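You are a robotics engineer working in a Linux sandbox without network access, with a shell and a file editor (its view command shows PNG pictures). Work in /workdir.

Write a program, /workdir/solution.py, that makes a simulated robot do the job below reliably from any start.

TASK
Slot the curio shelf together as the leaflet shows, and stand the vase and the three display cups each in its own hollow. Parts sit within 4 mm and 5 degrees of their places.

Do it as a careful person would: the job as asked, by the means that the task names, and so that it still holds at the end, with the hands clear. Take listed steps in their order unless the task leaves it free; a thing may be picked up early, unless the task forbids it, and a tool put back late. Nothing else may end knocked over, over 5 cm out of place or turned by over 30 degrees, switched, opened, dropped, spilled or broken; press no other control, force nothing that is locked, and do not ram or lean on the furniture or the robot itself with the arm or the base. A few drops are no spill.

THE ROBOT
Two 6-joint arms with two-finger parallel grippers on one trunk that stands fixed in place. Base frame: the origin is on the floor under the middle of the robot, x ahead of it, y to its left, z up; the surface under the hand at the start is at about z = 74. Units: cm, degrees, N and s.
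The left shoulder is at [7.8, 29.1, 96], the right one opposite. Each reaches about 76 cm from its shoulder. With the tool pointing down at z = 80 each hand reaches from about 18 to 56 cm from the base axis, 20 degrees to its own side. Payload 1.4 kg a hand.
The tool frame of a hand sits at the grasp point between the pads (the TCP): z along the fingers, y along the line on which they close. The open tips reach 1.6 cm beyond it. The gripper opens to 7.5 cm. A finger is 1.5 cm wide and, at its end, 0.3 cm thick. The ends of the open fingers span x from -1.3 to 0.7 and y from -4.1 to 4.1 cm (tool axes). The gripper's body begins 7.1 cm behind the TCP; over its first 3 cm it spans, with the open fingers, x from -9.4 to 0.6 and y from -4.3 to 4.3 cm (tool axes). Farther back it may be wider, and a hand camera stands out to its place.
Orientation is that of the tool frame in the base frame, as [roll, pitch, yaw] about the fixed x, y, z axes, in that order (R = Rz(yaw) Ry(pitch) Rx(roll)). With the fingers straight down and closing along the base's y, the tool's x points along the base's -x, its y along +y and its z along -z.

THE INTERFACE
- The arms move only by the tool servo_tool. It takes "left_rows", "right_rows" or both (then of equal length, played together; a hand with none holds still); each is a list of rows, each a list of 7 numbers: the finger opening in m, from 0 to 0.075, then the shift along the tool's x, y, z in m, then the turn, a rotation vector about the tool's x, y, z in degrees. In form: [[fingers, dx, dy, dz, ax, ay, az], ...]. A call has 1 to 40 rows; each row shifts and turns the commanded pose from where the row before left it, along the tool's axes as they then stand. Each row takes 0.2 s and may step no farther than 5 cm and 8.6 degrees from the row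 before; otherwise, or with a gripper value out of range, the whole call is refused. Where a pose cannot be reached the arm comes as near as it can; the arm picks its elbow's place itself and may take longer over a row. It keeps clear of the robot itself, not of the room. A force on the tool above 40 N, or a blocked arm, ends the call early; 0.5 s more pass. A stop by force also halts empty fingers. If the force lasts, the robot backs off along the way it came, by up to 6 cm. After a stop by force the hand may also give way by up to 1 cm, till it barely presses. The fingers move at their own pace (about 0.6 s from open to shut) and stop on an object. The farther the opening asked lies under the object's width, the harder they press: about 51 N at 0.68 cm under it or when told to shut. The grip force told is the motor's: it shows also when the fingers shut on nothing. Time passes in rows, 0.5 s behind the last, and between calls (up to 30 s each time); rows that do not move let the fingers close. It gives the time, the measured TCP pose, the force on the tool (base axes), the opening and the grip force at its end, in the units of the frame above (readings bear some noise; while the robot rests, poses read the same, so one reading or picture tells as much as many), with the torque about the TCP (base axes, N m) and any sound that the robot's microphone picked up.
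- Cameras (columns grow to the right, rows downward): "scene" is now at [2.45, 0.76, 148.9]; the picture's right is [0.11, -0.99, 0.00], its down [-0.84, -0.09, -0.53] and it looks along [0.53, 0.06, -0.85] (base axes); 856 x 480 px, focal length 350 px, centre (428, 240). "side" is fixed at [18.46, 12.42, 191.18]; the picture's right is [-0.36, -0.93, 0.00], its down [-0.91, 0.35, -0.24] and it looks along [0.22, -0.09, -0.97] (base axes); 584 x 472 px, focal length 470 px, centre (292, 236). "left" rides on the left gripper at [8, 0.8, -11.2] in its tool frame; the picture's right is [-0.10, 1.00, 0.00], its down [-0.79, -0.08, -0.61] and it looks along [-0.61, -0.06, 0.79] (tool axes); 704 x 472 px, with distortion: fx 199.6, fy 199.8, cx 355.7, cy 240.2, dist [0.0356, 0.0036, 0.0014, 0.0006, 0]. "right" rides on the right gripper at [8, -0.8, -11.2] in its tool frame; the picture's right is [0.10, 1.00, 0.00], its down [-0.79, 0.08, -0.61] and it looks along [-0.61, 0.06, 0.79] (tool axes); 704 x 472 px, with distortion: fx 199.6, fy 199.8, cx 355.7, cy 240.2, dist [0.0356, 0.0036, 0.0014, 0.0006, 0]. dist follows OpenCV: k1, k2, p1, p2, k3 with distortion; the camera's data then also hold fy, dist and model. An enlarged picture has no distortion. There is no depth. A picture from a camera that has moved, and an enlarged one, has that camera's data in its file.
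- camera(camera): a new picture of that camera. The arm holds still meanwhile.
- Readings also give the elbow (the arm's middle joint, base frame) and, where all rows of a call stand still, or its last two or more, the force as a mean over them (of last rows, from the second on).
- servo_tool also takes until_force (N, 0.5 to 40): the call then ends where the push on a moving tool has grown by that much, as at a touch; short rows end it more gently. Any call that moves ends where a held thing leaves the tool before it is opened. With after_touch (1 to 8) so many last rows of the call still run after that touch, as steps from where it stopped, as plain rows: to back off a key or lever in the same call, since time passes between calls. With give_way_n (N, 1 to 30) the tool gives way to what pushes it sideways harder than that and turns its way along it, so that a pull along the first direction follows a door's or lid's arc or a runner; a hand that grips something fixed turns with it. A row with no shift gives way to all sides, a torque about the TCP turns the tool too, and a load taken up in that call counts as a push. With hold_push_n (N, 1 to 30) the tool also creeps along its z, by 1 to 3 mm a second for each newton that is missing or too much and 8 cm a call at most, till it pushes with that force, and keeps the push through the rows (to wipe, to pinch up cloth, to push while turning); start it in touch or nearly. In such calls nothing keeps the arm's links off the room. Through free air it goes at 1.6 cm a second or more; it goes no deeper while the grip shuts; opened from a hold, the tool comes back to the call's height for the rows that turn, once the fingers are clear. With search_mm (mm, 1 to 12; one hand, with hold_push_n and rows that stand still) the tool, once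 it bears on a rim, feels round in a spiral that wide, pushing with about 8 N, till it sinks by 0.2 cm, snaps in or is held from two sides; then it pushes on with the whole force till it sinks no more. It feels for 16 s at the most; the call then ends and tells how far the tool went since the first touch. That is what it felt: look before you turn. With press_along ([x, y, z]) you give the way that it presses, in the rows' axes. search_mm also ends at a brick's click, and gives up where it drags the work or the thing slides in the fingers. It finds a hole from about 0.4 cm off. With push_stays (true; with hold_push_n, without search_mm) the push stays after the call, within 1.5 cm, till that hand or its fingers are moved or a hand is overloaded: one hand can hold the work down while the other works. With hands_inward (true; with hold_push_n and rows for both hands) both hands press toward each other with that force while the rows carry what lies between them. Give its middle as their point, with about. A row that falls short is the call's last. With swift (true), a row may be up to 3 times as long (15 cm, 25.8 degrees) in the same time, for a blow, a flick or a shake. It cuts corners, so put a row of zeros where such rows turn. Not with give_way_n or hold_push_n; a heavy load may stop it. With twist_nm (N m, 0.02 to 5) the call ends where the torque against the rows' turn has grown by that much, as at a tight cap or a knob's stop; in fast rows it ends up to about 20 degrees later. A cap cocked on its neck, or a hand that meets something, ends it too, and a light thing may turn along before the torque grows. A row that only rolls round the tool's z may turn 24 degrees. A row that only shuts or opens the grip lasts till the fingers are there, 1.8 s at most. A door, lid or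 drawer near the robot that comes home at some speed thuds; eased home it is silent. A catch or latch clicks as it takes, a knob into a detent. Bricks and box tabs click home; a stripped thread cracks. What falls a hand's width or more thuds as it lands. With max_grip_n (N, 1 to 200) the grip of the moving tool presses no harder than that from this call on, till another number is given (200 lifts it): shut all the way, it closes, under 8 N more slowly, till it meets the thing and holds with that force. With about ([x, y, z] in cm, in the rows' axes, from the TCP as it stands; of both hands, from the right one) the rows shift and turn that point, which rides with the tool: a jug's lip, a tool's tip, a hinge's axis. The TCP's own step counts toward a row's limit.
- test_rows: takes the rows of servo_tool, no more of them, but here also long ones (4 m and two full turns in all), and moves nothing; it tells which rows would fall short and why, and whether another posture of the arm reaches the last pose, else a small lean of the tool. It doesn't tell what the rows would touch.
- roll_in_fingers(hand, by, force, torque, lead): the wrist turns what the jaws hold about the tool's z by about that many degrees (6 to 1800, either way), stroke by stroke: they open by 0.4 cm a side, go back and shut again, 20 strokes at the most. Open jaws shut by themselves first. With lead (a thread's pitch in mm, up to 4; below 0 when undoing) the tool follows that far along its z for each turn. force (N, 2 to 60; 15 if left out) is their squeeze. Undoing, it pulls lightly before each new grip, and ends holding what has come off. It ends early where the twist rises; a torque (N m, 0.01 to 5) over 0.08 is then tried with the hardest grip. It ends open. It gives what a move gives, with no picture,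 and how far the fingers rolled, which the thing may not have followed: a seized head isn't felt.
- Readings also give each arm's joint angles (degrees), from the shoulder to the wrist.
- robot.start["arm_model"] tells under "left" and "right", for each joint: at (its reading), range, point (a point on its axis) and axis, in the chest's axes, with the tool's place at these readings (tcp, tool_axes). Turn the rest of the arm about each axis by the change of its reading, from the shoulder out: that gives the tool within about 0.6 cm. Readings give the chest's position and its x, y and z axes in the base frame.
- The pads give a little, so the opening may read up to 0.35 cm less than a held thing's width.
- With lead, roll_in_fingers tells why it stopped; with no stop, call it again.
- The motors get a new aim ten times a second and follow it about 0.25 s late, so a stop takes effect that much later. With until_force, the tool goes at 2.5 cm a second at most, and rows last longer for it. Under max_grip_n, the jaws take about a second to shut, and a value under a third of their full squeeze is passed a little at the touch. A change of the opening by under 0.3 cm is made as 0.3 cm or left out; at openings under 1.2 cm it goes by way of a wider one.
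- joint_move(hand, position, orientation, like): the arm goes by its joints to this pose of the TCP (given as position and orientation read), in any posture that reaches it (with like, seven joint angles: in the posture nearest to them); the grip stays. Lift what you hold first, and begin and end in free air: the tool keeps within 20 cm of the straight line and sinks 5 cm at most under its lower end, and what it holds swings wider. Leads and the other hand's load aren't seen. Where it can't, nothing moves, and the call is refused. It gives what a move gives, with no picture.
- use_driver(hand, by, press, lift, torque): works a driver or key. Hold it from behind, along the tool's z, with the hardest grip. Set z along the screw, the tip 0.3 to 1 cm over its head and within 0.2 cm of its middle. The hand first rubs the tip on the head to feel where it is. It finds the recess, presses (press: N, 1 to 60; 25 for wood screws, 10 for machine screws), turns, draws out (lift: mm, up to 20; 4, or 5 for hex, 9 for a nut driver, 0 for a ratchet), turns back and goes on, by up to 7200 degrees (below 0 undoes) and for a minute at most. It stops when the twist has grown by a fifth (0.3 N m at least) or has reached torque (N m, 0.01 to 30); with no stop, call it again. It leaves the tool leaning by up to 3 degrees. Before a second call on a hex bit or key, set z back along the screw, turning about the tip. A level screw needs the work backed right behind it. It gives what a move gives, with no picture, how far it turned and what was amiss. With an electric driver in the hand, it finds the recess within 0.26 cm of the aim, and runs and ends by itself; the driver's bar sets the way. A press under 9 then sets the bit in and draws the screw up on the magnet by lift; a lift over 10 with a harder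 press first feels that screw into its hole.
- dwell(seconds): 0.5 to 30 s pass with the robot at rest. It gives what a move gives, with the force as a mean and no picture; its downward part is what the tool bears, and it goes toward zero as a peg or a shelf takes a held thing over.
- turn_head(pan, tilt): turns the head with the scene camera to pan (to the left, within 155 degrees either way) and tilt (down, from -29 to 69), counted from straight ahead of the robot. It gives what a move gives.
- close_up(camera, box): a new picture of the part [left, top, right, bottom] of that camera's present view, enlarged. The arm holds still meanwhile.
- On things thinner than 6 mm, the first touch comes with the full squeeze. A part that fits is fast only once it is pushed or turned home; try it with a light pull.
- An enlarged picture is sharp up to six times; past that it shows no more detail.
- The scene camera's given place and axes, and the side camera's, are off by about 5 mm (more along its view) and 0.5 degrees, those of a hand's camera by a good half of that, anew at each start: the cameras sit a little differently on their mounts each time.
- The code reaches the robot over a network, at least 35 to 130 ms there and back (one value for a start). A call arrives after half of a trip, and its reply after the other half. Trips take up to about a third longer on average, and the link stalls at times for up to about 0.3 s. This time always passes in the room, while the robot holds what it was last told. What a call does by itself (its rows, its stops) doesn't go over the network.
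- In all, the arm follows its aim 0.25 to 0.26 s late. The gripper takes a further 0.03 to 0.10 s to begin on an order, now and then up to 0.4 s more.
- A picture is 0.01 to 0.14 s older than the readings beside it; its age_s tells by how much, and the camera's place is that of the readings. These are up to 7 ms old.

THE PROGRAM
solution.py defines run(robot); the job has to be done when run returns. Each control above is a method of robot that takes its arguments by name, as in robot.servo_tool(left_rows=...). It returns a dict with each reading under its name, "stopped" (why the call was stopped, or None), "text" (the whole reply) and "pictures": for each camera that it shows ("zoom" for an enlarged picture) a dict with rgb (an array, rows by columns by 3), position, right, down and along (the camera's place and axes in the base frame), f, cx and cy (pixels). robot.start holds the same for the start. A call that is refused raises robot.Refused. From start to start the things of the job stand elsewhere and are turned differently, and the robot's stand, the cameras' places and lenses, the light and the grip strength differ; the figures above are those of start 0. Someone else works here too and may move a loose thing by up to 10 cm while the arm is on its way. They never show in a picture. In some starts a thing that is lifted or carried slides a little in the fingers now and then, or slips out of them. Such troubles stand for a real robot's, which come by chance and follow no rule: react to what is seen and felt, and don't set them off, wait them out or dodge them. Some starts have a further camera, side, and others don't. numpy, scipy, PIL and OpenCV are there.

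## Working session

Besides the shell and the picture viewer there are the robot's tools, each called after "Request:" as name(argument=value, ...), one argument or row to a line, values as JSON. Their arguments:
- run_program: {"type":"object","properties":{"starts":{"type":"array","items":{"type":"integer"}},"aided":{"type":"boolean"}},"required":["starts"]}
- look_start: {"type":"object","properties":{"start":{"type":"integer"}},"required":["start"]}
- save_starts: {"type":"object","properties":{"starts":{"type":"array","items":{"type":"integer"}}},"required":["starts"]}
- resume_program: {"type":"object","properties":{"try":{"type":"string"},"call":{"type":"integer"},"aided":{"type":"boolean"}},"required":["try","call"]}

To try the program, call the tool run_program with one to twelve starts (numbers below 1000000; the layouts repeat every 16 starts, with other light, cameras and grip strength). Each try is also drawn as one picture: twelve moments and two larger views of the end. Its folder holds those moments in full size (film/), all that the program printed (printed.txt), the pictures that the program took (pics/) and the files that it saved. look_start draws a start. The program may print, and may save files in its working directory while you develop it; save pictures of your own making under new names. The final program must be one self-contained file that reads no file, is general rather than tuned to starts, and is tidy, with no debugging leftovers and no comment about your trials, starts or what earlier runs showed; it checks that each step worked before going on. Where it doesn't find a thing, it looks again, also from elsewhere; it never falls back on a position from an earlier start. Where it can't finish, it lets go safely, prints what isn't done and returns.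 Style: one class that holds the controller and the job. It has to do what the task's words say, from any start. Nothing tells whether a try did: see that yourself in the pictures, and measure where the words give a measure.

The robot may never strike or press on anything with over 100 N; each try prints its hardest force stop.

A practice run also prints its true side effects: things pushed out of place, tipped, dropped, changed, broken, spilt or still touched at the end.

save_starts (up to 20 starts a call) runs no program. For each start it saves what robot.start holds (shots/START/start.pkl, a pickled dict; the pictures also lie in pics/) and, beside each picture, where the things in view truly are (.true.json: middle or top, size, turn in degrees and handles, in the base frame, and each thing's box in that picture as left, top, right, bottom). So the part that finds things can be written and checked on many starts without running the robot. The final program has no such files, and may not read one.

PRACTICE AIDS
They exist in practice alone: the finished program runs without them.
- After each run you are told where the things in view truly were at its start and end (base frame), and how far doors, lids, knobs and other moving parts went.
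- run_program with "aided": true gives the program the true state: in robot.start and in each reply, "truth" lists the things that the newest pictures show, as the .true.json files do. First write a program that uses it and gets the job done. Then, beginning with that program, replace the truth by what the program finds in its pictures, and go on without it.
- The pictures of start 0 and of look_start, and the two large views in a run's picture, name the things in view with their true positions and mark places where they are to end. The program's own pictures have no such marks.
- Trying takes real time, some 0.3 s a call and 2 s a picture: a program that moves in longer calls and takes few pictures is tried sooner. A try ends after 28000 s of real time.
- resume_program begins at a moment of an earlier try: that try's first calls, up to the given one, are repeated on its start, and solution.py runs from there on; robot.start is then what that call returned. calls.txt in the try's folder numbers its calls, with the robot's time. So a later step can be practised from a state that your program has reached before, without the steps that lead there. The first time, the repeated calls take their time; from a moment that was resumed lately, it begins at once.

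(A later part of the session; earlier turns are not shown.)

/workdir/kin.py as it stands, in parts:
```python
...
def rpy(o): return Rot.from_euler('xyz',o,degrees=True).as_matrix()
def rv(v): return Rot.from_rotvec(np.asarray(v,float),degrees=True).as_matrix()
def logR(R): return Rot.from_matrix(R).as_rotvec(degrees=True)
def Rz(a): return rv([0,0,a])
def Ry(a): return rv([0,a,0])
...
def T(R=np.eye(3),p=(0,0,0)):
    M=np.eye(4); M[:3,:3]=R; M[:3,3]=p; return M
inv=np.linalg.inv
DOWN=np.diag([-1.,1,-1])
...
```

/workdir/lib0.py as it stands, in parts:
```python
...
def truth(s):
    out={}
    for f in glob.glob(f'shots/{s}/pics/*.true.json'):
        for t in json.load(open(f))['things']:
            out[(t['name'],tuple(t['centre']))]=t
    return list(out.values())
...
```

```bash
cd /workdir; cat > reach.py <<'E'
from lib0 import *; from kin import *
def ok(h,M,m=1.0):
    q,mm=ik(h,M); return mm>m and (q>LO+3).all() and (q<HI-3).all()
def rng(l):
    return '%4d..%-4d'%(min(l),max(l)) if l else '   --     '
for s in range(16):
    tr=truth(s); p=[t for t in tr if t['name']=='shelf plinth'][0]
    yaw=p['yaw']; P=T(Rz(yaw),[*p['centre'][:2],76.6])
    print('==',s,p['centre'],yaw)
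    for name,x,z in (('med',-6.5,6.6),('long',4,13.8),('short',3.8,21)):
        o=name.ljust(6)
        for h in ('left','right'):
            for fl in (0,180):
                l=[th for th in range(-90,91,5) if ok(h,P@T(Rz(fl+(0 if yaw<0 else 180))@Ry(-th)@DOWN,[x,0,z]))]
                o+=' %s%3d %s'%(h[0],fl,rng(l))
        print(o)
    for name,x,z in (('u1',-13.5,5),('u2',.5,5),('tall',13.5,11),('u3',-5.5,12.2),('u4',-1.2,19.4),('u5',8.8,19.4)):
        o=name.ljust(6)
        for h in ('left','right'):
            for fl in (90,0,180):
                l=[th for th in range(-90,91,5) if ok(h,P@T(Rz(fl+(0 if yaw<0 else 180))@Ry(-th)@DOWN,[x,0,z]))]
                o+=' %s%3d %s'%(h[0],fl,rng(l))
        if s in (0,4,7,9,12): print(o)
E
python3 reach.py
```

```text
== 0 [55.1, 16.6, 75.3] -93.0
med    l  0  -10..55   l180  -45..30   r  0    --      r180    --     
long   l  0   40..80   l180  -80..-20  r  0    --      r180   65..90  
short  l  0    --      l180  -75..-55  r  0    --      r180   70..90  
u1     l 90   10..80   l  0  -40..35   l180  -20..55   r 90    --      r  0    --      r180    --     
u2     l 90   10..80   l  0    5..75   l180  -65..15   r 90   70..90   r  0    --      r180   65..90  
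tall   l 90   25..90   l  0   45..90   l180  -70..-25  r 90   35..90   r  0    --      r180   45..90  
u3     l 90   15..85   l  0   30..40   l180  -40..-5   r 90    --      r  0    --      r180    --     
u4     l 90   25..90   l  0    --      l180    --      r 90   85..90   r  0    --      r180   80..90  
u5     l 90   30..90   l  0   60..85   l180  -80..-40  r 90   55..90   r  0    --      r180   60..90  
== 1 [56.6, 3.7, 75.3] -99.0
med    l  0    --      l180    --      r  0    --      r180   60..90  
long   l  0   75..90   l180  -75..-75  r  0    --      r180   45..90  
short  l  0   85..90   l180    --      r  0    --      r180   55..90  
== 2 [56.1, 6.8, 75.3] -81.0
med    l  0   15..90   l180  -70..0    r  0    --      r180   80..90  
long   l  0   45..90   l180    --      r  0    --      r180   80..90  
short  l  0   55..90   l180    --      r  0    --      r180   85..90  
== 3 [52.2, 2.6, 75.3] -88.0
med    l  0   10..90   l180  -75..5    r  0    --      r180   50..90  
long   l  0   40..90   l180    --      r  0  -60..-20  r180   40..90  
short  l  0   50..90   l180    --      r  0  -60..-35  r180   55..90  
== 4 [60.1, 18.4, 75.3] 92.0
med    l  0   65..85   l180  -80..-80  r  0    --      r180    --     
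long   l  0    --      l180    --      r  0    --      r180    --     
short  l  0    --      l180    --      r  0    --      r180    --     
u1     l 90   35..90   l  0   65..90   l180  -65..-60  r 90   50..90   r  0    --      r180   80..90  
u2     l 90   20..85   l  0    --      l180    --      r 90    --      r  0    --      r180    --     
tall   l 90   20..90   l  0    --      l180    --      r 90    --      r  0    --      r180    --     
u3     l 90   30..90   l  0   75..85   l180  -85..-80  r 90   70..90   r  0    --      r180    --     
u4     l 90   35..90   l  0    --      l180    --      r 90   90..90   r  0    --      r180    --     
u5     l 90   30..90   l  0    --      l180    --      r 90    --      r  0    --      r180    --     
== 5 [56.0, 5.5, 75.3] -72.0
med    l  0   15..90   l180    --      r  0    --      r180   90..90  
long   l  0   40..90   l180    --      r  0    --      r180    --     
short  l  0   50..90   l180    --      r  0    --      r180    --     
== 6 [56.4, 7.8, 75.3] -82.0
med    l  0   15..90   l180  -75..5    r  0    --      r180   80..90  
long   l  0   45..90   l180    --      r  0    --      r180   80..90  
short  l  0   55..90   l180    --      r  0    --      r180   85..90  
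== 7 [56.7, -2.1, 75.3] -77.0
med    l  0   30..90   l180    --      r  0    --      r180   80..90  
long   l  0   55..90   l180    --      r  0    --      r180    --     
short  l  0   60..90   l180    --      r  0    --      r180    --     
u1     l 90   10..85   l  0   10..90   l180  -35..-35  r 90   45..90   r  0    --      r180   75..90  
u2     l 90   40..90   l  0   40..90   l180    --      r 90   25..90   r  0    --      r180    --     
tall   l 90    --      l  0   75..90   l180    --      r 90   25..90   r  0    --      r180    --     
u3     l 90   35..90   l  0   35..90   l180    --      r 90   35..90   r  0    --      r180   85..85  
u4     l 90   50..90   l  0   50..90   l180    --      r 90   40..90   r  0    --      r180    --     
u5     l 90   80..90   l  0   70..90   l180    --      r 90   35..90   r  0    --      r180    --     
== 8 [55.1, 14.4, 75.3] -99.0
med    l  0    0..30   l180  -10..20   r  0    --      r180   80..90  
long   l  0    --      l180  -50..-45  r  0    --      r180   55..90  
short  l  0    --      l180    --      r  0    --      r180   65..90  
== 9 [62.6, 2.3, 75.3] -87.0
med    l  0   75..90   l180    --      r  0    --      r180    --     
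long   l  0   80..90   l180    --      r  0    --      r180   90..90  
short  l  0   85..90   l180    --      r  0    --      r180   90..90  
u1     l 90   25..90   l  0    --      l180    --      r 90    --      r  0    --      r180    --     
u2     l 90   45..90   l  0   75..90   l180    --      r 90   50..90   r  0    --      r180    --     
tall   l 90   80..90   l  0    --      l180    --      r 90   35..90   r  0    --      r180    --     
u3     l 90   40..90   l  0   75..90   l180    --      r 90   60..90   r  0    --      r180    --     
u4     l 90   50..90   l  0   80..90   l180    --      r 90   60..90   r  0    --      r180   90..90  
u5     l 90   70..90   l  0   90..90   l180    --      r 90   50..90   r  0    --      r180    --     
== 10 [55.0, 6.0, 75.3] -79.0
med    l  0   10..90   l180  -60..-10  r  0    --      r180   75..90  
long   l  0   40..90   l180    --      r  0    --      r180   80..90  
short  l  0   50..90   l180    --      r  0    --      r180   85..90  
== 11 [53.0, 14.0, 75.3] -90.0
med    l  0  -20..75   l180  -75..30   r  0    --      r180   75..90  
long   l  0   25..85   l180  -80..-5   r  0    --      r180   55..90  
short  l  0   45..85   l180  -80..-25  r  0    --      r180   65..90  
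== 12 [49.4, 7.3, 75.3] 93.0
med    l  0   20..90   l180    --      r  0  -50..-15  r180   25..90  
long   l  0    5..90   l180  -75..5    r  0    --      r180   50..90  
short  l  0   25..90   l180  -75..-10  r  0    --      r180   60..90  
u1     l 90   30..90   l  0   30..90   l180    --      r 90   10..85   r  0  -75..10   r180    5..90  
u2     l 90    5..85   l  0    0..90   l180  -65..-5   r 90   30..90   r  0    --      r180   35..90  
tall   l 90    0..80   l  0  -25..75   l180  -80..30   r 90   70..90   r  0    --      r180   65..90  
u3     l 90   20..90   l  0   20..90   l180    --      r 90   25..90   r  0  -45..-20  r180   30..90  
u4     l 90   20..90   l  0   25..90   l180  -60..-10  r 90   40..90   r  0    --      r180   50..90  
u5     l 90   10..90   l  0   15..85   l180  -85..0    r 90   60..90   r  0    --      r180   65..90  
== 13 [59.8, 11.2, 75.3] -91.0
med    l  0    --      l180    --      r  0    --      r180    --     
long   l  0   75..90   l180  -75..-75  r  0    --      r180   75..90  
short  l  0   85..90   l180    --      r  0    --      r180   80..90  
== 14 [50.2, 11.7, 75.3] 104.0
med    l  0   15..90   l180    --      r  0  -75..-45  r180   60..90  
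long   l  0    0..90   l180  -65..-10  r  0    --      r180   70..90  
short  l  0   15..90   l180  -60..-10  r  0    --      r180   75..90  
== 15 [51.5, 7.6, 75.3] -79.0
med    l  0   -5..90   l180  -65..-5   r  0    --      r180   60..90  
long   l  0   30..90   l180    --      r  0  -70..-45  r180   60..90  
short  l  0   40..90   l180    --      r  0  -70..-60  r180   75..90  
```

```bash
cd /workdir; cat > dev.py <<'E'
import numpy as np, pickle
from kin import *
np.set_printoptions(precision=2,suppress=True,linewidth=160)
class Dev:
    def __init__(s,robot):
        s.r=robot; s.last=robot.start; s.cmd={h:s.pose(h) for h in('left','right')}; s.w={'left':7.5,'right':7.5}; s.log=[]
    def pose(s,h): return T(rpy(s.last[h+'_orientation']),s.last[h+'_position'])
    def rows(s,h,M,step=3,rs=7,n=None):
        A=s.cmd[h]; d=logR(A[:3,:3].T@M[:3,:3])
        n=n or int(max(1,np.ceil(np.linalg.norm(M[:3,3]-A[:3,3])/step),np.ceil(np.linalg.norm(d)/rs)))
        out=[];P=A
        for i in range(1,n+1):
            Q=T(A[:3,:3]@rv(d*i/n),A[:3,3]+(M[:3,3]-A[:3,3])*i/n); D=inv(P)@Q
            out.append([s.w[h]/100,*(D[:3,3]/100),*logR(D[:3,:3])]); P=Q
        return [[float(v) for v in r] for r in out]
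    def go(s,h,M,step=3,rs=7,n=None,hold=0,**k):
        rows=s.rows(h,M,step,rs,n)+[[s.w[h]/100,0,0,0,0,0,0]]*hold
        for i in range(0,len(rows),40):
            s.last=s.r.servo_tool(**{h+'_rows':rows[i:i+40]},**k)
        s.cmd[h]=M.copy(); return s.last
    def rep(s,h,tag=''):
        P=s.pose(h); C=s.cmd[h]
        print(tag,h[0],'t',s.last['time'],'p',P[:3,3],'err',P[:3,3]-C[:3,3],logR(P[:3,:3]@C[:3,:3].T),'F',s.last[h+'_wrist_force'],'w',s.last[h+'_width'],s.last['stopped'] or '')
def tool(p,head=0,tilt=0): return T(Rz(head)@Ry(-tilt)@DOWN,p)
E
cat > solution.py <<'E'
import sys; sys.path.insert(0,'/workdir')
from dev import *
def run(robot):
    d=Dev(robot); h='right'
    for i in range(3):
        r=d.go(h,d.cmd[h]); d.rep(h,'zero')
    print(r['text']); print(list(r), list(r.get('pictures',{})))
    d.go(h,tool([34,-18,98],6,0)); d.rep(h,'a')
    for i in range(2):
        r=d.go(h,d.cmd[h]); d.rep(h,'zero')
    robot.camera(camera='scene'); robot.camera(camera='right')
    d.go(h,tool([38,-18,88],6,35)); d.rep(h,'b')
    d.go(h,d.cmd[h]); d.rep(h,'zero')
    robot.camera(camera='scene'); robot.camera(camera='right')
    robot.close_up(camera='right',box=[250,100,460,240])
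    for ax in range(3):
        for sg in (1,-1):
            for i in range(6):
                M=d.cmd[h].copy(); M[ax,3]+=0.15*sg; d.go(h,M); d.rep(h,'ax%d %d'%(ax,sg))
    d.go(h,tool([38,-18,95],6,35)); d.rep(h,'b')
    d.go(h,tool([40,-2,90],70,30)); d.rep(h,'c')
    d.go(h,tool([42,0,86],80,45)); d.rep(h,'c')
    robot.camera(camera='scene'); robot.camera(camera='right')
    h='left'
    d.go(h,tool([35,15,100],-70,30)); d.rep(h,'c')
    d.go('right',tool([30,-30,100],0,0))
    d.go(h,tool([40,0,92],-90,35)); d.rep(h,'c')
    d.go(h,tool([42,-7,85],-84,40)); d.rep(h,'c')
    robot.camera(camera='scene'); robot.camera(camera='left')
    robot.close_up(camera='left',box=[250,100,460,240])
    robot.close_up(camera='scene',box=[300,100,600,280])
E
```

```text
(no output)
```

Request:
run_program(
  starts=[13],
)

```text
start 13: the program ran to its end; ended at 53 s after 62 calls; force stops 0; side effects: none; picture: runs/003_start13/film.png
truly, at the start (base frame, cm): shelf plinth middle [59.8, 11.2, 75.3], turned -91.0 degrees; short upright middle [42.1, -12.1, 79.0], turned -84.0 degrees; short upright middle [42.7, -18.1, 79.0], turned -84.0 degrees; short upright middle [43.4, -24.0, 79.0], turned -84.0 degrees; short upright middle [51.6, -11.1, 79.0], turned -84.0 degrees; short upright middle [52.3, -17.1, 79.0], turned -84.0 degrees; tall upright middle [52.9, -23.0, 82.6], turned -84.0 degrees; medium shelf board middle [35.8, 25.6, 74.6], turned -94.0 degrees; display cup middle [49.8, 28.2, 75.5], turned -87.0 degrees; long shelf board middle [47.1, 11.4, 74.6], turned -94.0 degrees; display cup middle [63.9, 47.4, 75.5], turned 11.0 degrees; short shelf board middle [37.3, 6.6, 74.6], turned -100.0 degrees; display cup middle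 [62.9, 36.6, 75.5], turned -169.0 degrees; bud vase middle [48.1, 48.1, 78.8], turned -41.0 degrees; notched bearer middle [51.5, -47.2, 75.0], turned 0.0 degrees; notched bearer middle [51.5, -51.5, 75.0], turned 0.0 degrees
truly, at the end (base frame, cm): shelf plinth middle [59.8, 11.2, 75.3], turned -91.0 degrees; short upright middle [42.1, -12.1, 79.0], turned -84.0 degrees; short upright middle [42.7, -18.1, 79.0], turned -84.0 degrees; short upright middle [43.4, -24.0, 79.0], turned -84.0 degrees; short upright middle [51.6, -11.1, 79.0], turned -84.0 degrees; short upright middle [52.3, -17.1, 79.0], turned -84.0 degrees; tall upright middle [52.9, -23.0, 82.6], turned -84.0 degrees; medium shelf board middle [35.8, 25.6, 74.6], turned -94.0 degrees; display cup middle [49.8, 28.2, 75.5], turned -87.0 degrees; long shelf board middle [47.1, 11.4, 74.6], turned -94.0 degrees; display cup middle [63.9, 47.4, 75.5], turned 11.0 degrees; short shelf board middle [37.3, 6.6, 74.6], turned -100.0 degrees; display cup middle [62.9, 36.6, 75.5], turned -169.0 degrees; bud vase middle [48.1, 48.1, 78.8], turned -41.0 degrees; slotted block middle [47.5, -17.6, 75.0], turned -84.0 degrees; drip pan middle [51.5, -36.5, 75.1], turned 0.0 degrees
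.77 -17.35  87.74] err [-0.23  0.05 -0.26] [-0.25  0.78  0.39] F [1.7, 0.8, -0.5] w 7.51 
ax1 -1 r t 26.4 p [ 37.8  -17.44  87.75] err [-0.2   0.11 -0.25] [-0.25  0.78  0.29] F [1.0, 0.9, -0.5] w 7.51 
ax1 -1 r t 27.1 p [ 37.81 -17.47  87.75] err [-0.19  0.23 -0.25] [-0.25  0.78  0.19] F [3.1, 2.7, -0.2] w 7.51 
ax1 -1 r t 27.9 p [ 37.85 -17.52  87.76] err [-0.15  0.33 -0.24] [-0.25  0.78  0.19] F [2.2, 2.3, -0.7] w 7.51 
ax1 -1 r t 28.7 p [ 37.89 -17.65  87.76] err [-0.11  0.35 -0.24] [-0.25  0.78 -0.01] F [3.7, 3.0, 0.4] w 7.51 
ax2 1 r t 29.5 p [ 37.9  -17.71  87.75] err [-0.1   0.29 -0.4 ] [-0.33  0.77  0.03] F [1.8, 3.3, -1.1] w 7.51 
ax2 1 r t 30.3 p [ 37.91 -17.69  87.84] err [-0.09  0.31 -0.46] [-0.24  0.68 -0.01] F [3.7, 3.5, -1.1] w 7.51 
ax2 1 r t 31.1 p [ 37.92 -17.69  87.88] err [-0.08  0.31 -0.57] [-0.23  0.58 -0.01] F [2.7, 2.8, -0.6] w 7.51 
ax2 1 r t 31.9 p [ 37.95 -17.69  87.99] err [-0.05  0.31 -0.61] [-0.21  0.38 -0.01] F [2.4, 2.5, -2.4] w 7.51 
ax2 1 r t 32.7 p [ 37.86 -17.74  88.03] err [-0.14  0.26 -0.72] [-0.23  0.58 -0.01] F [1.8, 2.7, -2.5] w 7.51 
ax2 1 r t 33.5 p [ 37.78 -17.82  88.08] err [-0.22  0.18 -0.82] [-0.33  0.77 -0.07] F [1.0, 0.9, -3.1] w 7.51 
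ax2 -1 r t 34.3 p [ 37.76 -17.83  88.08] err [-0.24  0.17 -0.67] [-0.33  0.77 -0.07] F [0.8, 1.5, -3.0] w 7.51 
ax2 -1 r t 35.1 p [ 37.76 -17.84  88.07] err [-0.24  0.16 -0.53] [-0.33  0.77 -0.07] F [1.9, 2.7, -1.1] w 7.51 
ax2 -1 r t 35.9 p [ 37.76 -17.84  88.07] err [-0.24  0.16 -0.38] [-0.33  0.77 -0.07] F [0.7, 1.9, -0.7] w 7.51 
ax2 -1 r t 36.7 p [ 37.76 -17.85  88.07] err [-0.24  0.15 -0.23] [-0.33  0.77 -0.07] F [2.2, 2.3, -0.1] w 7.51 
ax2 -1 r t 37.5 p [ 37.82 -17.83  88.08] err [-0.18  0.17 -0.07] [-0.31  0.57 -0.07] F [1.8, 2.2, -0.2] w 7.51 
ax2 -1 r t 38.3 p [ 37.95 -17.76  88.12] err [-0.05  0.24  0.12] [-0.11  0.29 -0.06] F [1.5, 2.0, 0.5] w 7.51 
b r t 39.5 p [ 38.41 -17.58  94.32] err [ 0.41  0.42 -0.68] [ 0.33 -0.77 -0.03] F [-0.8, 0.3, -2.9] w 7.51 
c r t 42.1 p [40.18 -2.42 90.22] err [ 0.18 -0.42  0.22] [ 0.31 -0.86 -2.6 ] F [-4.3, -4.6, -1.5] w 7.51 
c r t 43.3 p [41.63 -0.47 86.51] err [-0.37 -0.47  0.51] [-2.2   0.72 -1.62] F [0.3, 1.7, 1.5] w 7.51 
c l t 46.5 p [34.11 15.97 99.5 ] err [-0.89  0.97 -0.5 ] [1.45 1.78 1.87] F [-4.3, 1.8, -3.7] w 7.51 
c l t 51.5 p [39.48  1.08 91.78] err [-0.52  1.08 -0.22] [1.59 0.77 1.59] F [-5.2, 3.3, -1.9] w 7.51 
c l t 52.9 p [41.14 -6.   84.97] err [-0.86  1.   -0.03] [ 1.41  1.   -1.  ] F [-5.9, 4.5, -0.3] w 7.51
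```

```bash
cd /workdir; head -58 runs/003_start13/printed.txt | cut -c1-400; ls runs/003_start13/pics | grep png | tr '\n' ' '
```

```text
zero r t 0.8 p [ 27.56 -44.92  96.31] err [0.01 0.01 0.  ] [0.  0.  0.1] F [0.1, 0.7, 0.0] w 7.51 
zero r t 1.6 p [ 27.56 -44.92  96.31] err [0.01 0.01 0.  ] [0.  0.  0.1] F [0.9, -0.2, -0.6] w 7.51 
zero r t 2.4 p [ 27.56 -44.92  96.31] err [0.01 0.01 0.  ] [0.  0.  0.1] F [-0.8, 0.3, 0.0] w 7.51 
time: 2.4
left_position: [25.12, 47.66, 102.17]
left_orientation: [179.8, -0.3, -179.5]
left_wrist_force: [0.5, 0.4, -0.3]
left_mean force: [-0.41, 0.05, -0.24]
left_moment: [0.0, -0.02, 0.02]
left_width: 7.51
left_gripper_force: 0.0
left_joint angles: [-36.8, 5.6, 0.0, 89.3, 85.3, 90.3, -36.3]
left_elbow: [9.68, 32.69, 122.29]
right_position: [27.56, -44.92, 96.31]
right_orientation: [-179.8, -0.5, 179.6]
right_wrist_force: [-0.8, 0.3, 0.0]
right_mean force: [0.13, 0.07, -0.23]
right_moment: [-0.03, 0.03, 0.01]
right_width: 7.51
right_gripper_force: 0.0
right_joint angles: [-29.7, 6.4, 0.0, 101.8, 72.2, 90.4, -29.3]
right_elbow: [10.3, -32.51, 122.22]
right joints allow a turn about the tool's z of: [160.0, -90.0]
chest position: [-0.02, -0.0, 95.99]
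chest axes: [[1.0, 0.0, 0.0], [0.0, 1.0, 0.0], [0.0, 0.0, 1.0]]
head pan, tilt: [15.6, 62.7]
['stopped', 'text', 'time', 'left_position', 'left_orientation', 'left_wrist_force', 'left_mean force', 'left_moment', 'left_width', 'left_gripper_force', 'left_joint angles', 'left_elbow', 'right_position', 'right_orientation', 'right_wrist_force', 'right_mean force', 'right_moment', 'right_width', 'right_gripper_force', 'right_joint angles', 'right_elbow', "right joints allow a turn about the to
a r t 5.0 p [ 34.02 -18.11  97.97] err [ 0.02 -0.11 -0.03] [ 0.8  -0.81  1.21] F [-5.2, -2.4, -3.6] w 7.51 
zero r t 5.8 p [ 33.75 -18.06  98.05] err [-0.25 -0.06  0.05] [ 0.52 -0.15  0.3 ] F [-6.5, -3.1, -3.5] w 7.51 
zero r t 6.6 p [ 33.76 -18.05  98.05] err [-0.24 -0.05  0.05] [ 0.52 -0.15  0.3 ] F [-6.1, -3.7, -3.8] w 7.51 
b r t 8.5 p [ 36.4  -18.53  86.99] err [-1.6  -0.53 -1.01] [-1.01  5.52 -0.17] F [5.6, 1.3, -1.6] w 7.51 
zero r t 9.2 p [ 37.96 -17.95  87.71] err [-0.04  0.05 -0.29] [ 0.21  1.23 -0.27] F [5.8, 1.7, 0.2] w 7.51 
ax0 1 r t 10.4 p [ 37.97 -17.95  87.7 ] err [-0.18  0.05 -0.3 ] [ 0.21  1.23 -0.27] F [4.8, 1.1, 0.6] w 7.51 
ax0 1 r t 11.2 p [ 37.99 -17.97  87.69] err [-0.31  0.03 -0.31] [ 0.13  1.12 -0.23] F [2.0, 0.6, -0.6] w 7.51 
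ax0 1 r t 12.0 p [ 38.01 -18.03  87.68] err [-0.44 -0.03 -0.32] [ 0.05  1.11 -0.19] F [0.5, 0.5, 0.1] w 7.51 
ax0 1 r t 12.8 p [ 38.04 -18.08  87.66] err [-0.56 -0.08 -0.34] [ 0.05  1.11 -0.19] F [-1.0, -1.5, 0.1] w 7.51 
ax0 1 r t 13.6 p [ 38.06 -18.11  87.66] err [-0.69 -0.11 -0.34] [-0.03  1.1  -0.14] F [-2.8, -1.2, -0.4] w 7.51 
ax0 1 r t 14.4 p [ 38.08 -18.15  87.66] err [-0.82 -0.15 -0.34] [-0.11  1.09 -0.1 ] F [-4.3, -1.2, 0.1] w 7.51 
ax0 -1 r t 15.2 p [ 38.08 -18.12  87.67] err [-0.67 -0.12 -0.33] [-0.11  1.09 -0.1 ] F [-3.2, -1.2, -0.6] w 7.51 
ax0 -1 r t 16.0 p [ 38.06 -18.07  87.69] err [-0.54 -0.07 -0.31] [-0.11  1.09  0.  ] F [-0.6, -0.7, -0.2] w 7.51 
ax0 -1 r t 16.8 p [ 38.05 -18.02  87.71] err [-0.4  -0.02 -0.29] [-0.1   0.99  0.  ] F [0.7, -0.1, -0.6] w 7.51 
ax0 -1 r t 17.6 p [ 38.04 -17.98  87.73] err [-0.26  0.02 -0.27] [-0.11  0.99  0.1 ] F [1.7, 0.0, 0.0] w 7.51 
ax0 -1 r t 18.4 p [ 38.03 -17.97  87.75] err [-0.12  0.03 -0.25] [-0.11  0.99  0.1 ] F [3.8, 0.9, 0.3] w 7.51 
ax0 -1 r t 19.2 p [ 38.02 -17.97  87.75] err [ 0.02  0.03 -0.25] [-0.11  0.99  0.1 ] F [4.7, 0.2, 0.3] w 7.51 
ax1 1 r t 20.0 p [ 37.99 -17.87  87.73] err [-0.01 -0.02 -0.27] [-0.11  0.99  0.3 ] F [4.6, 1.9, 0.7] w 7.51 
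ax1 1 r t 20.8 p [ 37.95 -17.79  87.73] err [-0.05 -0.09 -0.27] [-0.19  0.99  0.34] F [3.6, 0.5, 0.2] w 7.51 
ax1 1 r t 21.6 p [ 37.87 -17.61  87.74] err [-0.13 -0.06 -0.26] [-0.26  0.88  0.59] F [3.3, -0.9, -0.1] w 7.51 
ax1 1 r t 22.4 p [ 37.85 -17.56  87.73] err [-0.15 -0.16 -0.27] [-0.26  0.88  0.49] F [2.7, -0.1, 0.0] w 7.51 
ax1 1 r t 23.2 p [ 37.8  -17.38  87.72] err [-0.2  -0.13 -0.28] [-0.26  0.88  0.49] F [2.2, -0.3, -0.6] w 7.51 
ax1 1 r t 24.0 p [ 37.73 -17.27  87.73] err [-0.27 -0.17 -0.27] [-0.25  0.78  0.49] F [0.4, -1.5, 0.1] w 7.51 
ax1 -1 r t 24.8 p [ 37.74 -17.29  87.74] err [-0.26 -0.04 -0.26] [-0.25  0.78  0.49] F [1.7, -0.7, -0.3] w 7.51 
ax1 -1 r t 25.6 p [ 37.77 -17.35  87.74] err [-0.23  0.05 -0.26] [-0.25  0.78  0.39] F [1.7, 0.8, -0.5] w 7.51 
ax1 -1 r t 26.4 p [ 37.8  -17.44  87.75] err [-0.2   0.11 -0.25] [-0.25  0.78  0.29] F [1.0, 0.9, -0.5] w 7.51 
ax1 -1 r t 27.1 p [ 37.81 -17.47  87.75] err [-0.19  0.23 -0.25] [-0.25  0.78  0.19] F [3.1, 2.7, -0.2] w 7.51 
ax1 -1 r t 27.9 p [ 37.85 -17.52  87.76] err [-0.15  0.33 -0.24] [-0.25  0.78  0.19] F [2.2, 2.3, -0.7] w 7.51 
ax1 -1 r t 28.7 p [ 37.89 -17.65  87.76] err [-0.11  0.35 -0.24] [-0.25  0.78 -0.01] F [3.7, 3.0, 0.4] w 7.51 
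ax2 1 r t 29.5 p [ 37.9  -17.71  87.75] err [-0.1   0.29 -0.4 ] [-0.33  0.77  0.03] F [1.8, 3.3, -1.1] w 7.51 
ax2 1 r t 30.3 p [ 37.91 -17.69  87.84] err [-0.09  0.31 -0.46] [-0.24  0.68 -0.01] F [3.7, 3.5, -1.1] w 7.51 
000_left.png 000_right.png 000_scene.png 000_side.png 008_scene.png 009_right.png 012_scene.png 013_right.png 014_zoom.png 060_scene.png 061_right.png 067_scene.png 068_left.png 069_zoom.png 070_zoom.png 
```

```bash
cd /workdir; cat > mont.py <<'E'
import sys,cv2,numpy as np
def mont(files,out,cols=2,w=None,g=0.75):
    ims=[cv2.imread(f) if isinstance(f,str) else f for f in files]
    if w: ims=[cv2.resize(i,(w,int(i.shape[0]*w/i.shape[1])),interpolation=cv2.INTER_AREA) for i in ims]
    H=max(i.shape[0] for i in ims); W=max(i.shape[1] for i in ims)
    rows=(len(ims)+cols-1)//cols; M=np.zeros((rows*H,cols*W,3),np.uint8)
    for k,i in enumerate(ims):
        M[k//cols*H:k//cols*H+i.shape[0],k%cols*W:k%cols*W+i.shape[1]]=(255*(i/255.)**g).astype(np.uint8)
    cv2.imwrite(out,M)
if __name__=='__main__':
    import glob
    d=glob.glob('/workdir/runs/%03d_*'%int(sys.argv[1]))[0]
    fs=[glob.glob(d+'/pics/%03d_*.png'%int(a))[0] for a in sys.argv[2:]]
    mont(fs,'/workdir/v/a.png',cols=2 if len(fs)<=6 else 3, w=None if len(fs)<=6 else 560)
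E
python3 mont.py 3 13 14 68 69 70 60
```

```text
(no output)
```

View /workdir/v/a.png

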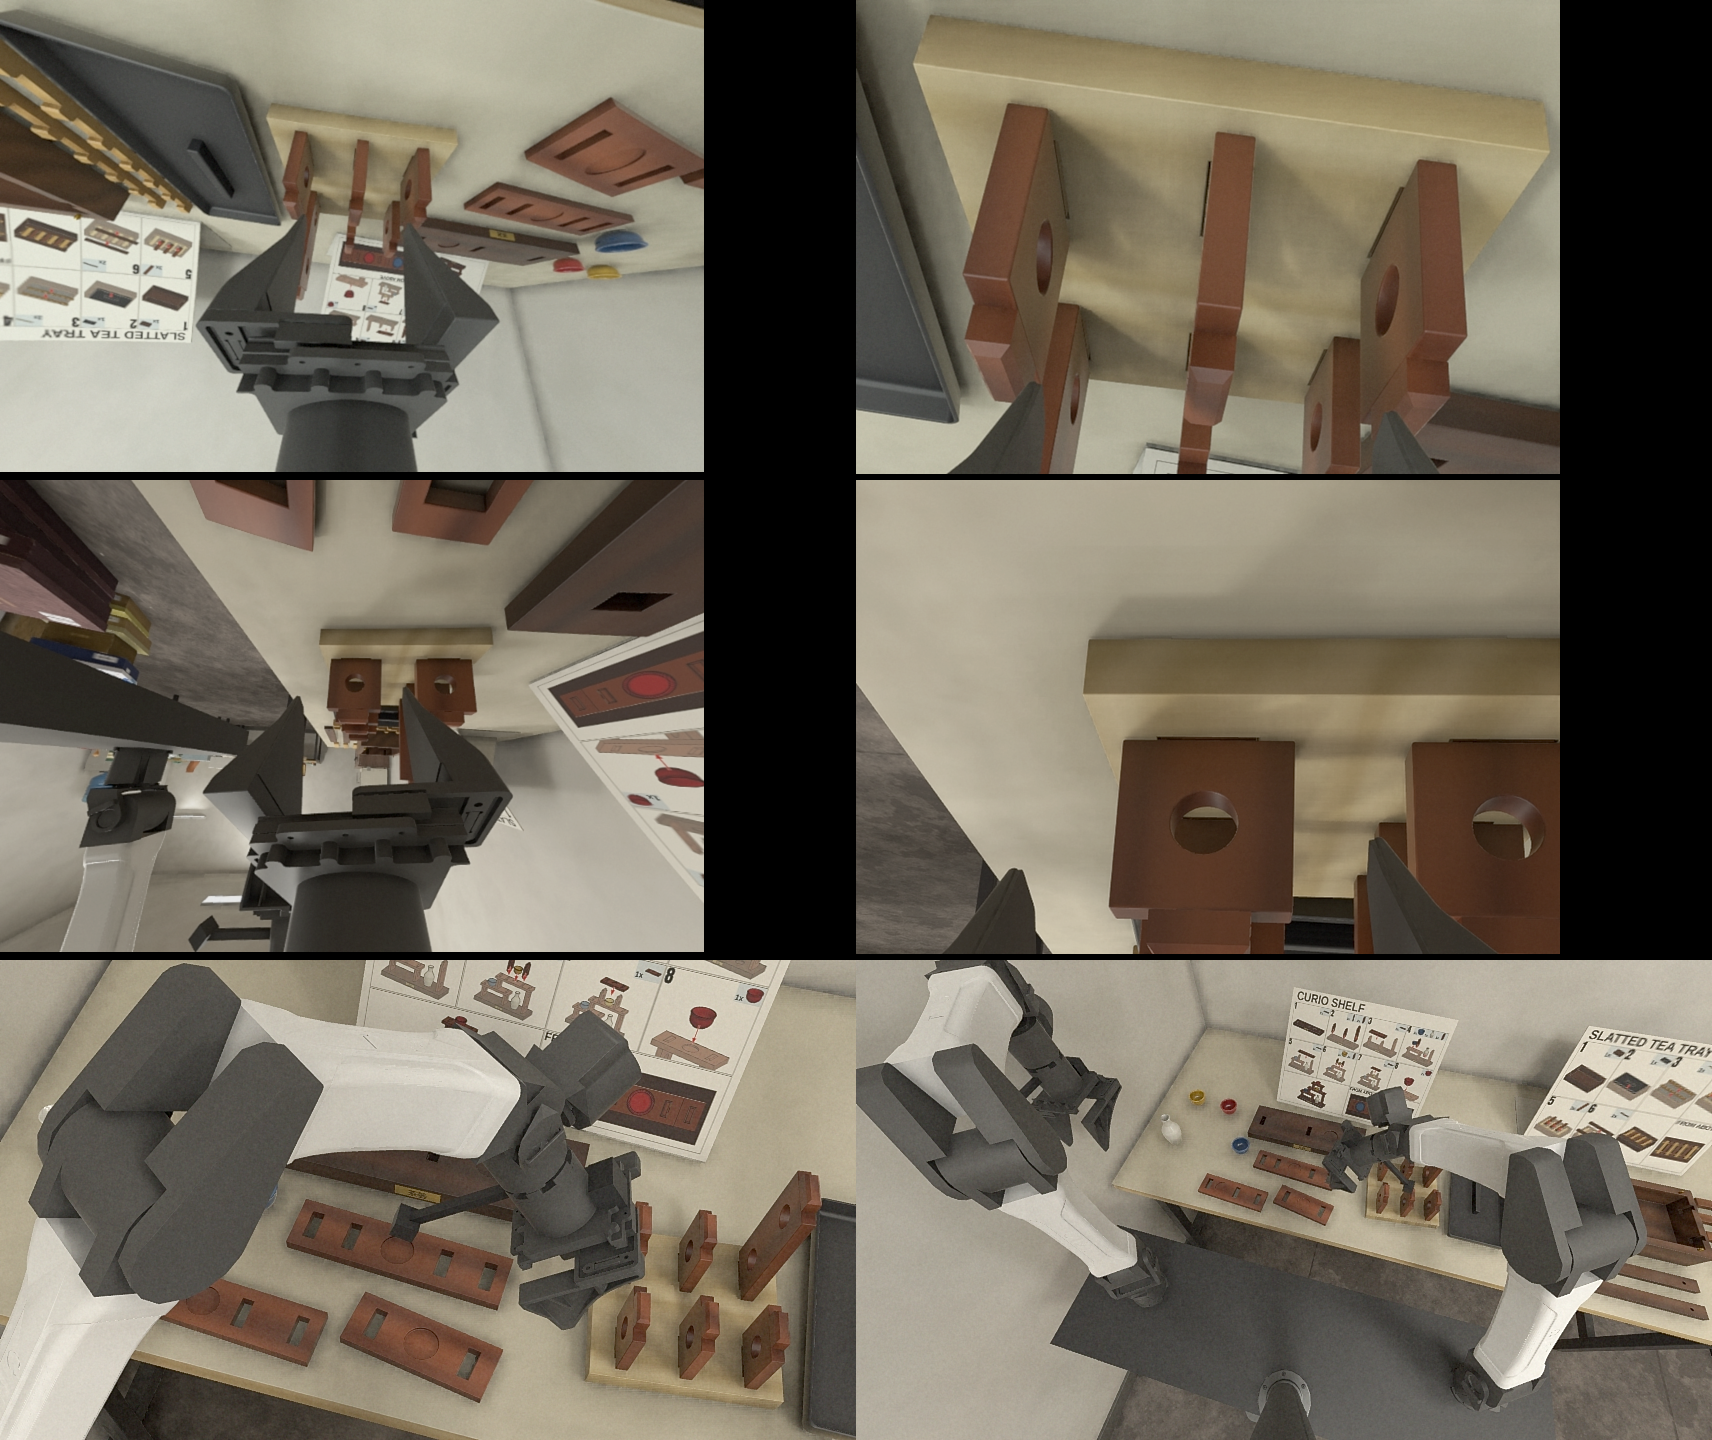

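```bash
cd /workdir; cat >> dev.py <<'E'
def snap(d,cam,box=None,tag=''):
    r=d.r.close_up(camera=cam,box=box) if box else d.r.camera(camera=cam)
    p=list(r['pictures'].values())[0]
    d.log.append(dict(cam=cam,tag=tag,pic=p,truth=r.get('truth'),read={k:v for k,v in d.last.items() if k not in('pictures','text')},cmd={k:v.copy() for k,v in d.cmd.items()}))
    return p
def save(d): pickle.dump(d.log,open('log.pkl','wb'))
E
cat > solution.py <<'E'
import sys; sys.path.insert(0,'/workdir')
from dev import *
def run(robot):
    d=Dev(robot)
    park={'left':tool([24,48,104],36,0),'right':tool([24,-48,104],-36,0)}
    for h in park:
        M=d.cmd[h].copy(); M[2,3]=103; d.go(h,M); d.go(h,park[h],hold=2)
    r=robot.turn_head(pan=5,tilt=58); print(list(r.get('pictures',{})))
    snap(d,'scene')
    for b in ([240,120,490,260],[400,140,650,280],[280,200,530,340]): snap(d,'scene',b)
    tr={t['name']:t['centre'] for t in robot.start['truth']}
    P=np.array(tr['shelf plinth']); P[2]=0
    for h,L in (('right',[([-14,-12,96],30,20),([-14,-12,88],30,20),([-10,-8,86],30,40),([-6,-8,84],10,45),([-6,-8,92],40,45),([-14,-4,92],60,30),([-20,-8,86],80,10),([-20,-8,86],0,10),([-20,-8,86],-40,10),([-14,-12,88],30,20)]),
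                ('left',[([-14,6,96],-30,20),([-14,6,88],-30,20),([-10,4,86],-30,40),([-6,4,84],-10,45),([-6,4,92],-40,45),([-14,0,92],-80,30),([-20,2,86],-90,10),([-20,2,86],0,10),([-20,2,86],40,10),([-14,6,88],-30,20)])):
        for p,a,t in L:
            M=tool(P+p,a,t); q,m=ik(h,M)
            if m<1: print('skip',h,p); continue
            d.go(h,M,hold=3)
            snap(d,h,[0,0,704,472])
            if p==L[6][0]: snap(d,'scene',[300,140,550,280],tag=h)
        snap(d,h)
        M=d.cmd[h].copy(); M[2,3]=100;M[0,3]-=8; d.go(h,M); d.go(h,park[h],hold=2)
    save(d)
E
```

```text
(no output)
```

Request:
run_program(
  starts=[13,0],
  aided=true,
)

```text
start 13: the program ran to its end; ended at 72 s after 61 calls; force stops 0; side effects: none; picture: runs/004_start13/film.png
truly, at the start (base frame, cm): shelf plinth middle [59.8, 11.2, 75.3], turned -91.0 degrees; short upright middle [42.1, -12.1, 79.0], turned -84.0 degrees; short upright middle [42.7, -18.1, 79.0], turned -84.0 degrees; short upright middle [43.4, -24.0, 79.0], turned -84.0 degrees; short upright middle [51.6, -11.1, 79.0], turned -84.0 degrees; short upright middle [52.3, -17.1, 79.0], turned -84.0 degrees; tall upright middle [52.9, -23.0, 82.6], turned -84.0 degrees; medium shelf board middle [35.8, 25.6, 74.6], turned -94.0 degrees; display cup middle [49.8, 28.2, 75.5], turned -87.0 degrees; long shelf board middle [47.1, 11.4, 74.6], turned -94.0 degrees; display cup middle [63.9, 47.4, 75.5], turned 11.0 degrees; short shelf board middle [37.3, 6.6, 74.6], turned -100.0 degrees; display cup middle [62.9, 36.6, 75.5], turned -169.0 degrees; bud vase middle [48.1, 48.1, 78.8], turned -41.0 degrees; notched bearer middle [51.5, -47.2, 75.0], turned 0.0 degrees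; notched bearer middle [51.5, -51.5, 75.0], turned 0.0 degrees
truly, at the end (base frame, cm): shelf plinth middle [59.8, 11.2, 75.3], turned -91.0 degrees; short upright middle [42.1, -12.1, 79.0], turned -84.0 degrees; short upright middle [42.7, -18.1, 79.0], turned -84.0 degrees; short upright middle [43.4, -24.0, 79.0], turned -84.0 degrees; short upright middle [51.6, -11.1, 79.0], turned -84.0 degrees; short upright middle [52.3, -17.1, 79.0], turned -84.0 degrees; tall upright middle [52.9, -23.0, 82.6], turned -84.0 degrees; medium shelf board middle [35.8, 25.6, 74.6], turned -94.0 degrees; display cup middle [49.8, 28.2, 75.5], turned -87.0 degrees; long shelf board middle [47.1, 11.4, 74.6], turned -94.0 degrees; display cup middle [63.9, 47.4, 75.5], turned 11.0 degrees; short shelf board middle [37.3, 6.6, 74.6], turned -100.0 degrees; display cup middle [62.9, 36.6, 75.5], turned -169.0 degrees; bud vase middle [48.1, 48.1, 78.8], turned -41.0 degrees; notched bearer middle [51.5, -47.2, 75.0], turned 0.0 degrees; notched bearer middle [51.5, -51.5, 75.0], turned 0.0 degrees
[]

start 0: the program ran to its end; ended at 75 s after 61 calls; force stops 0; side effects: none; picture: runs/004_start0/film.png
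truly, at the start (base frame, cm): shelf plinth middle [55.1, 16.6, 75.3], turned -93.0 degrees; short upright middle [44.3, -11.9, 79.0], turned -84.0 degrees; short upright middle [44.9, -17.8, 79.0], turned -84.0 degrees; short upright middle [45.5, -23.8, 79.0], turned -84.0 degrees; short upright middle [53.9, -10.9, 79.0], turned -84.0 degrees; short upright middle [54.5, -16.9, 79.0], turned -84.0 degrees; tall upright middle [55.1, -22.8, 82.6], turned -84.0 degrees; medium shelf board middle [31.5, 29.3, 74.6], turned -85.0 degrees; display cup middle [50.7, 42.1, 75.5], turned 132.0 degrees; long shelf board middle [41.9, 14.9, 74.6], turned -97.0 degrees; display cup middle [66.2, 53.4, 75.5], turned 97.0 degrees; short shelf board middle [32.9, -7.0, 74.6], turned -66.0 degrees; display cup middle [40.0, 46.5, 75.5], turned 42.0 degrees; bud vase middle [64.1, 42.1, 78.8], turned 5.0 degrees; notched bearer middle [46.5, -47.2, 75.0], turned 0.0 degrees; drip pan middle [46.5, -36.5, 75.1], turned 0.0 degrees
truly, at the end (base frame, cm): shelf plinth middle [55.1, 16.6, 75.3], turned -93.0 degrees; short upright middle [44.3, -11.9, 79.0], turned -84.0 degrees; short upright middle [44.9, -17.8, 79.0], turned -84.0 degrees; short upright middle [45.5, -23.8, 79.0], turned -84.0 degrees; short upright middle [53.9, -10.9, 79.0], turned -84.0 degrees; short upright middle [54.5, -16.9, 79.0], turned -84.0 degrees; tall upright middle [55.1, -22.8, 82.6], turned -84.0 degrees; medium shelf board middle [31.5, 29.3, 74.6], turned -85.0 degrees; display cup middle [50.7, 42.1, 75.5], turned 132.0 degrees; long shelf board middle [41.9, 14.9, 74.6], turned -97.0 degrees; display cup middle [66.2, 53.4, 75.5], turned 97.0 degrees; short shelf board middle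 [32.9, -7.0, 74.6], turned -66.0 degrees; display cup middle [40.0, 46.5, 75.5], turned 42.0 degrees; bud vase middle [64.1, 42.1, 78.8], turned 5.0 degrees; notched bearer middle [46.5, -47.2, 75.0], turned 0.0 degrees; notched bearer middle [46.5, -51.5, 75.0], turned 0.0 degrees
[]
```

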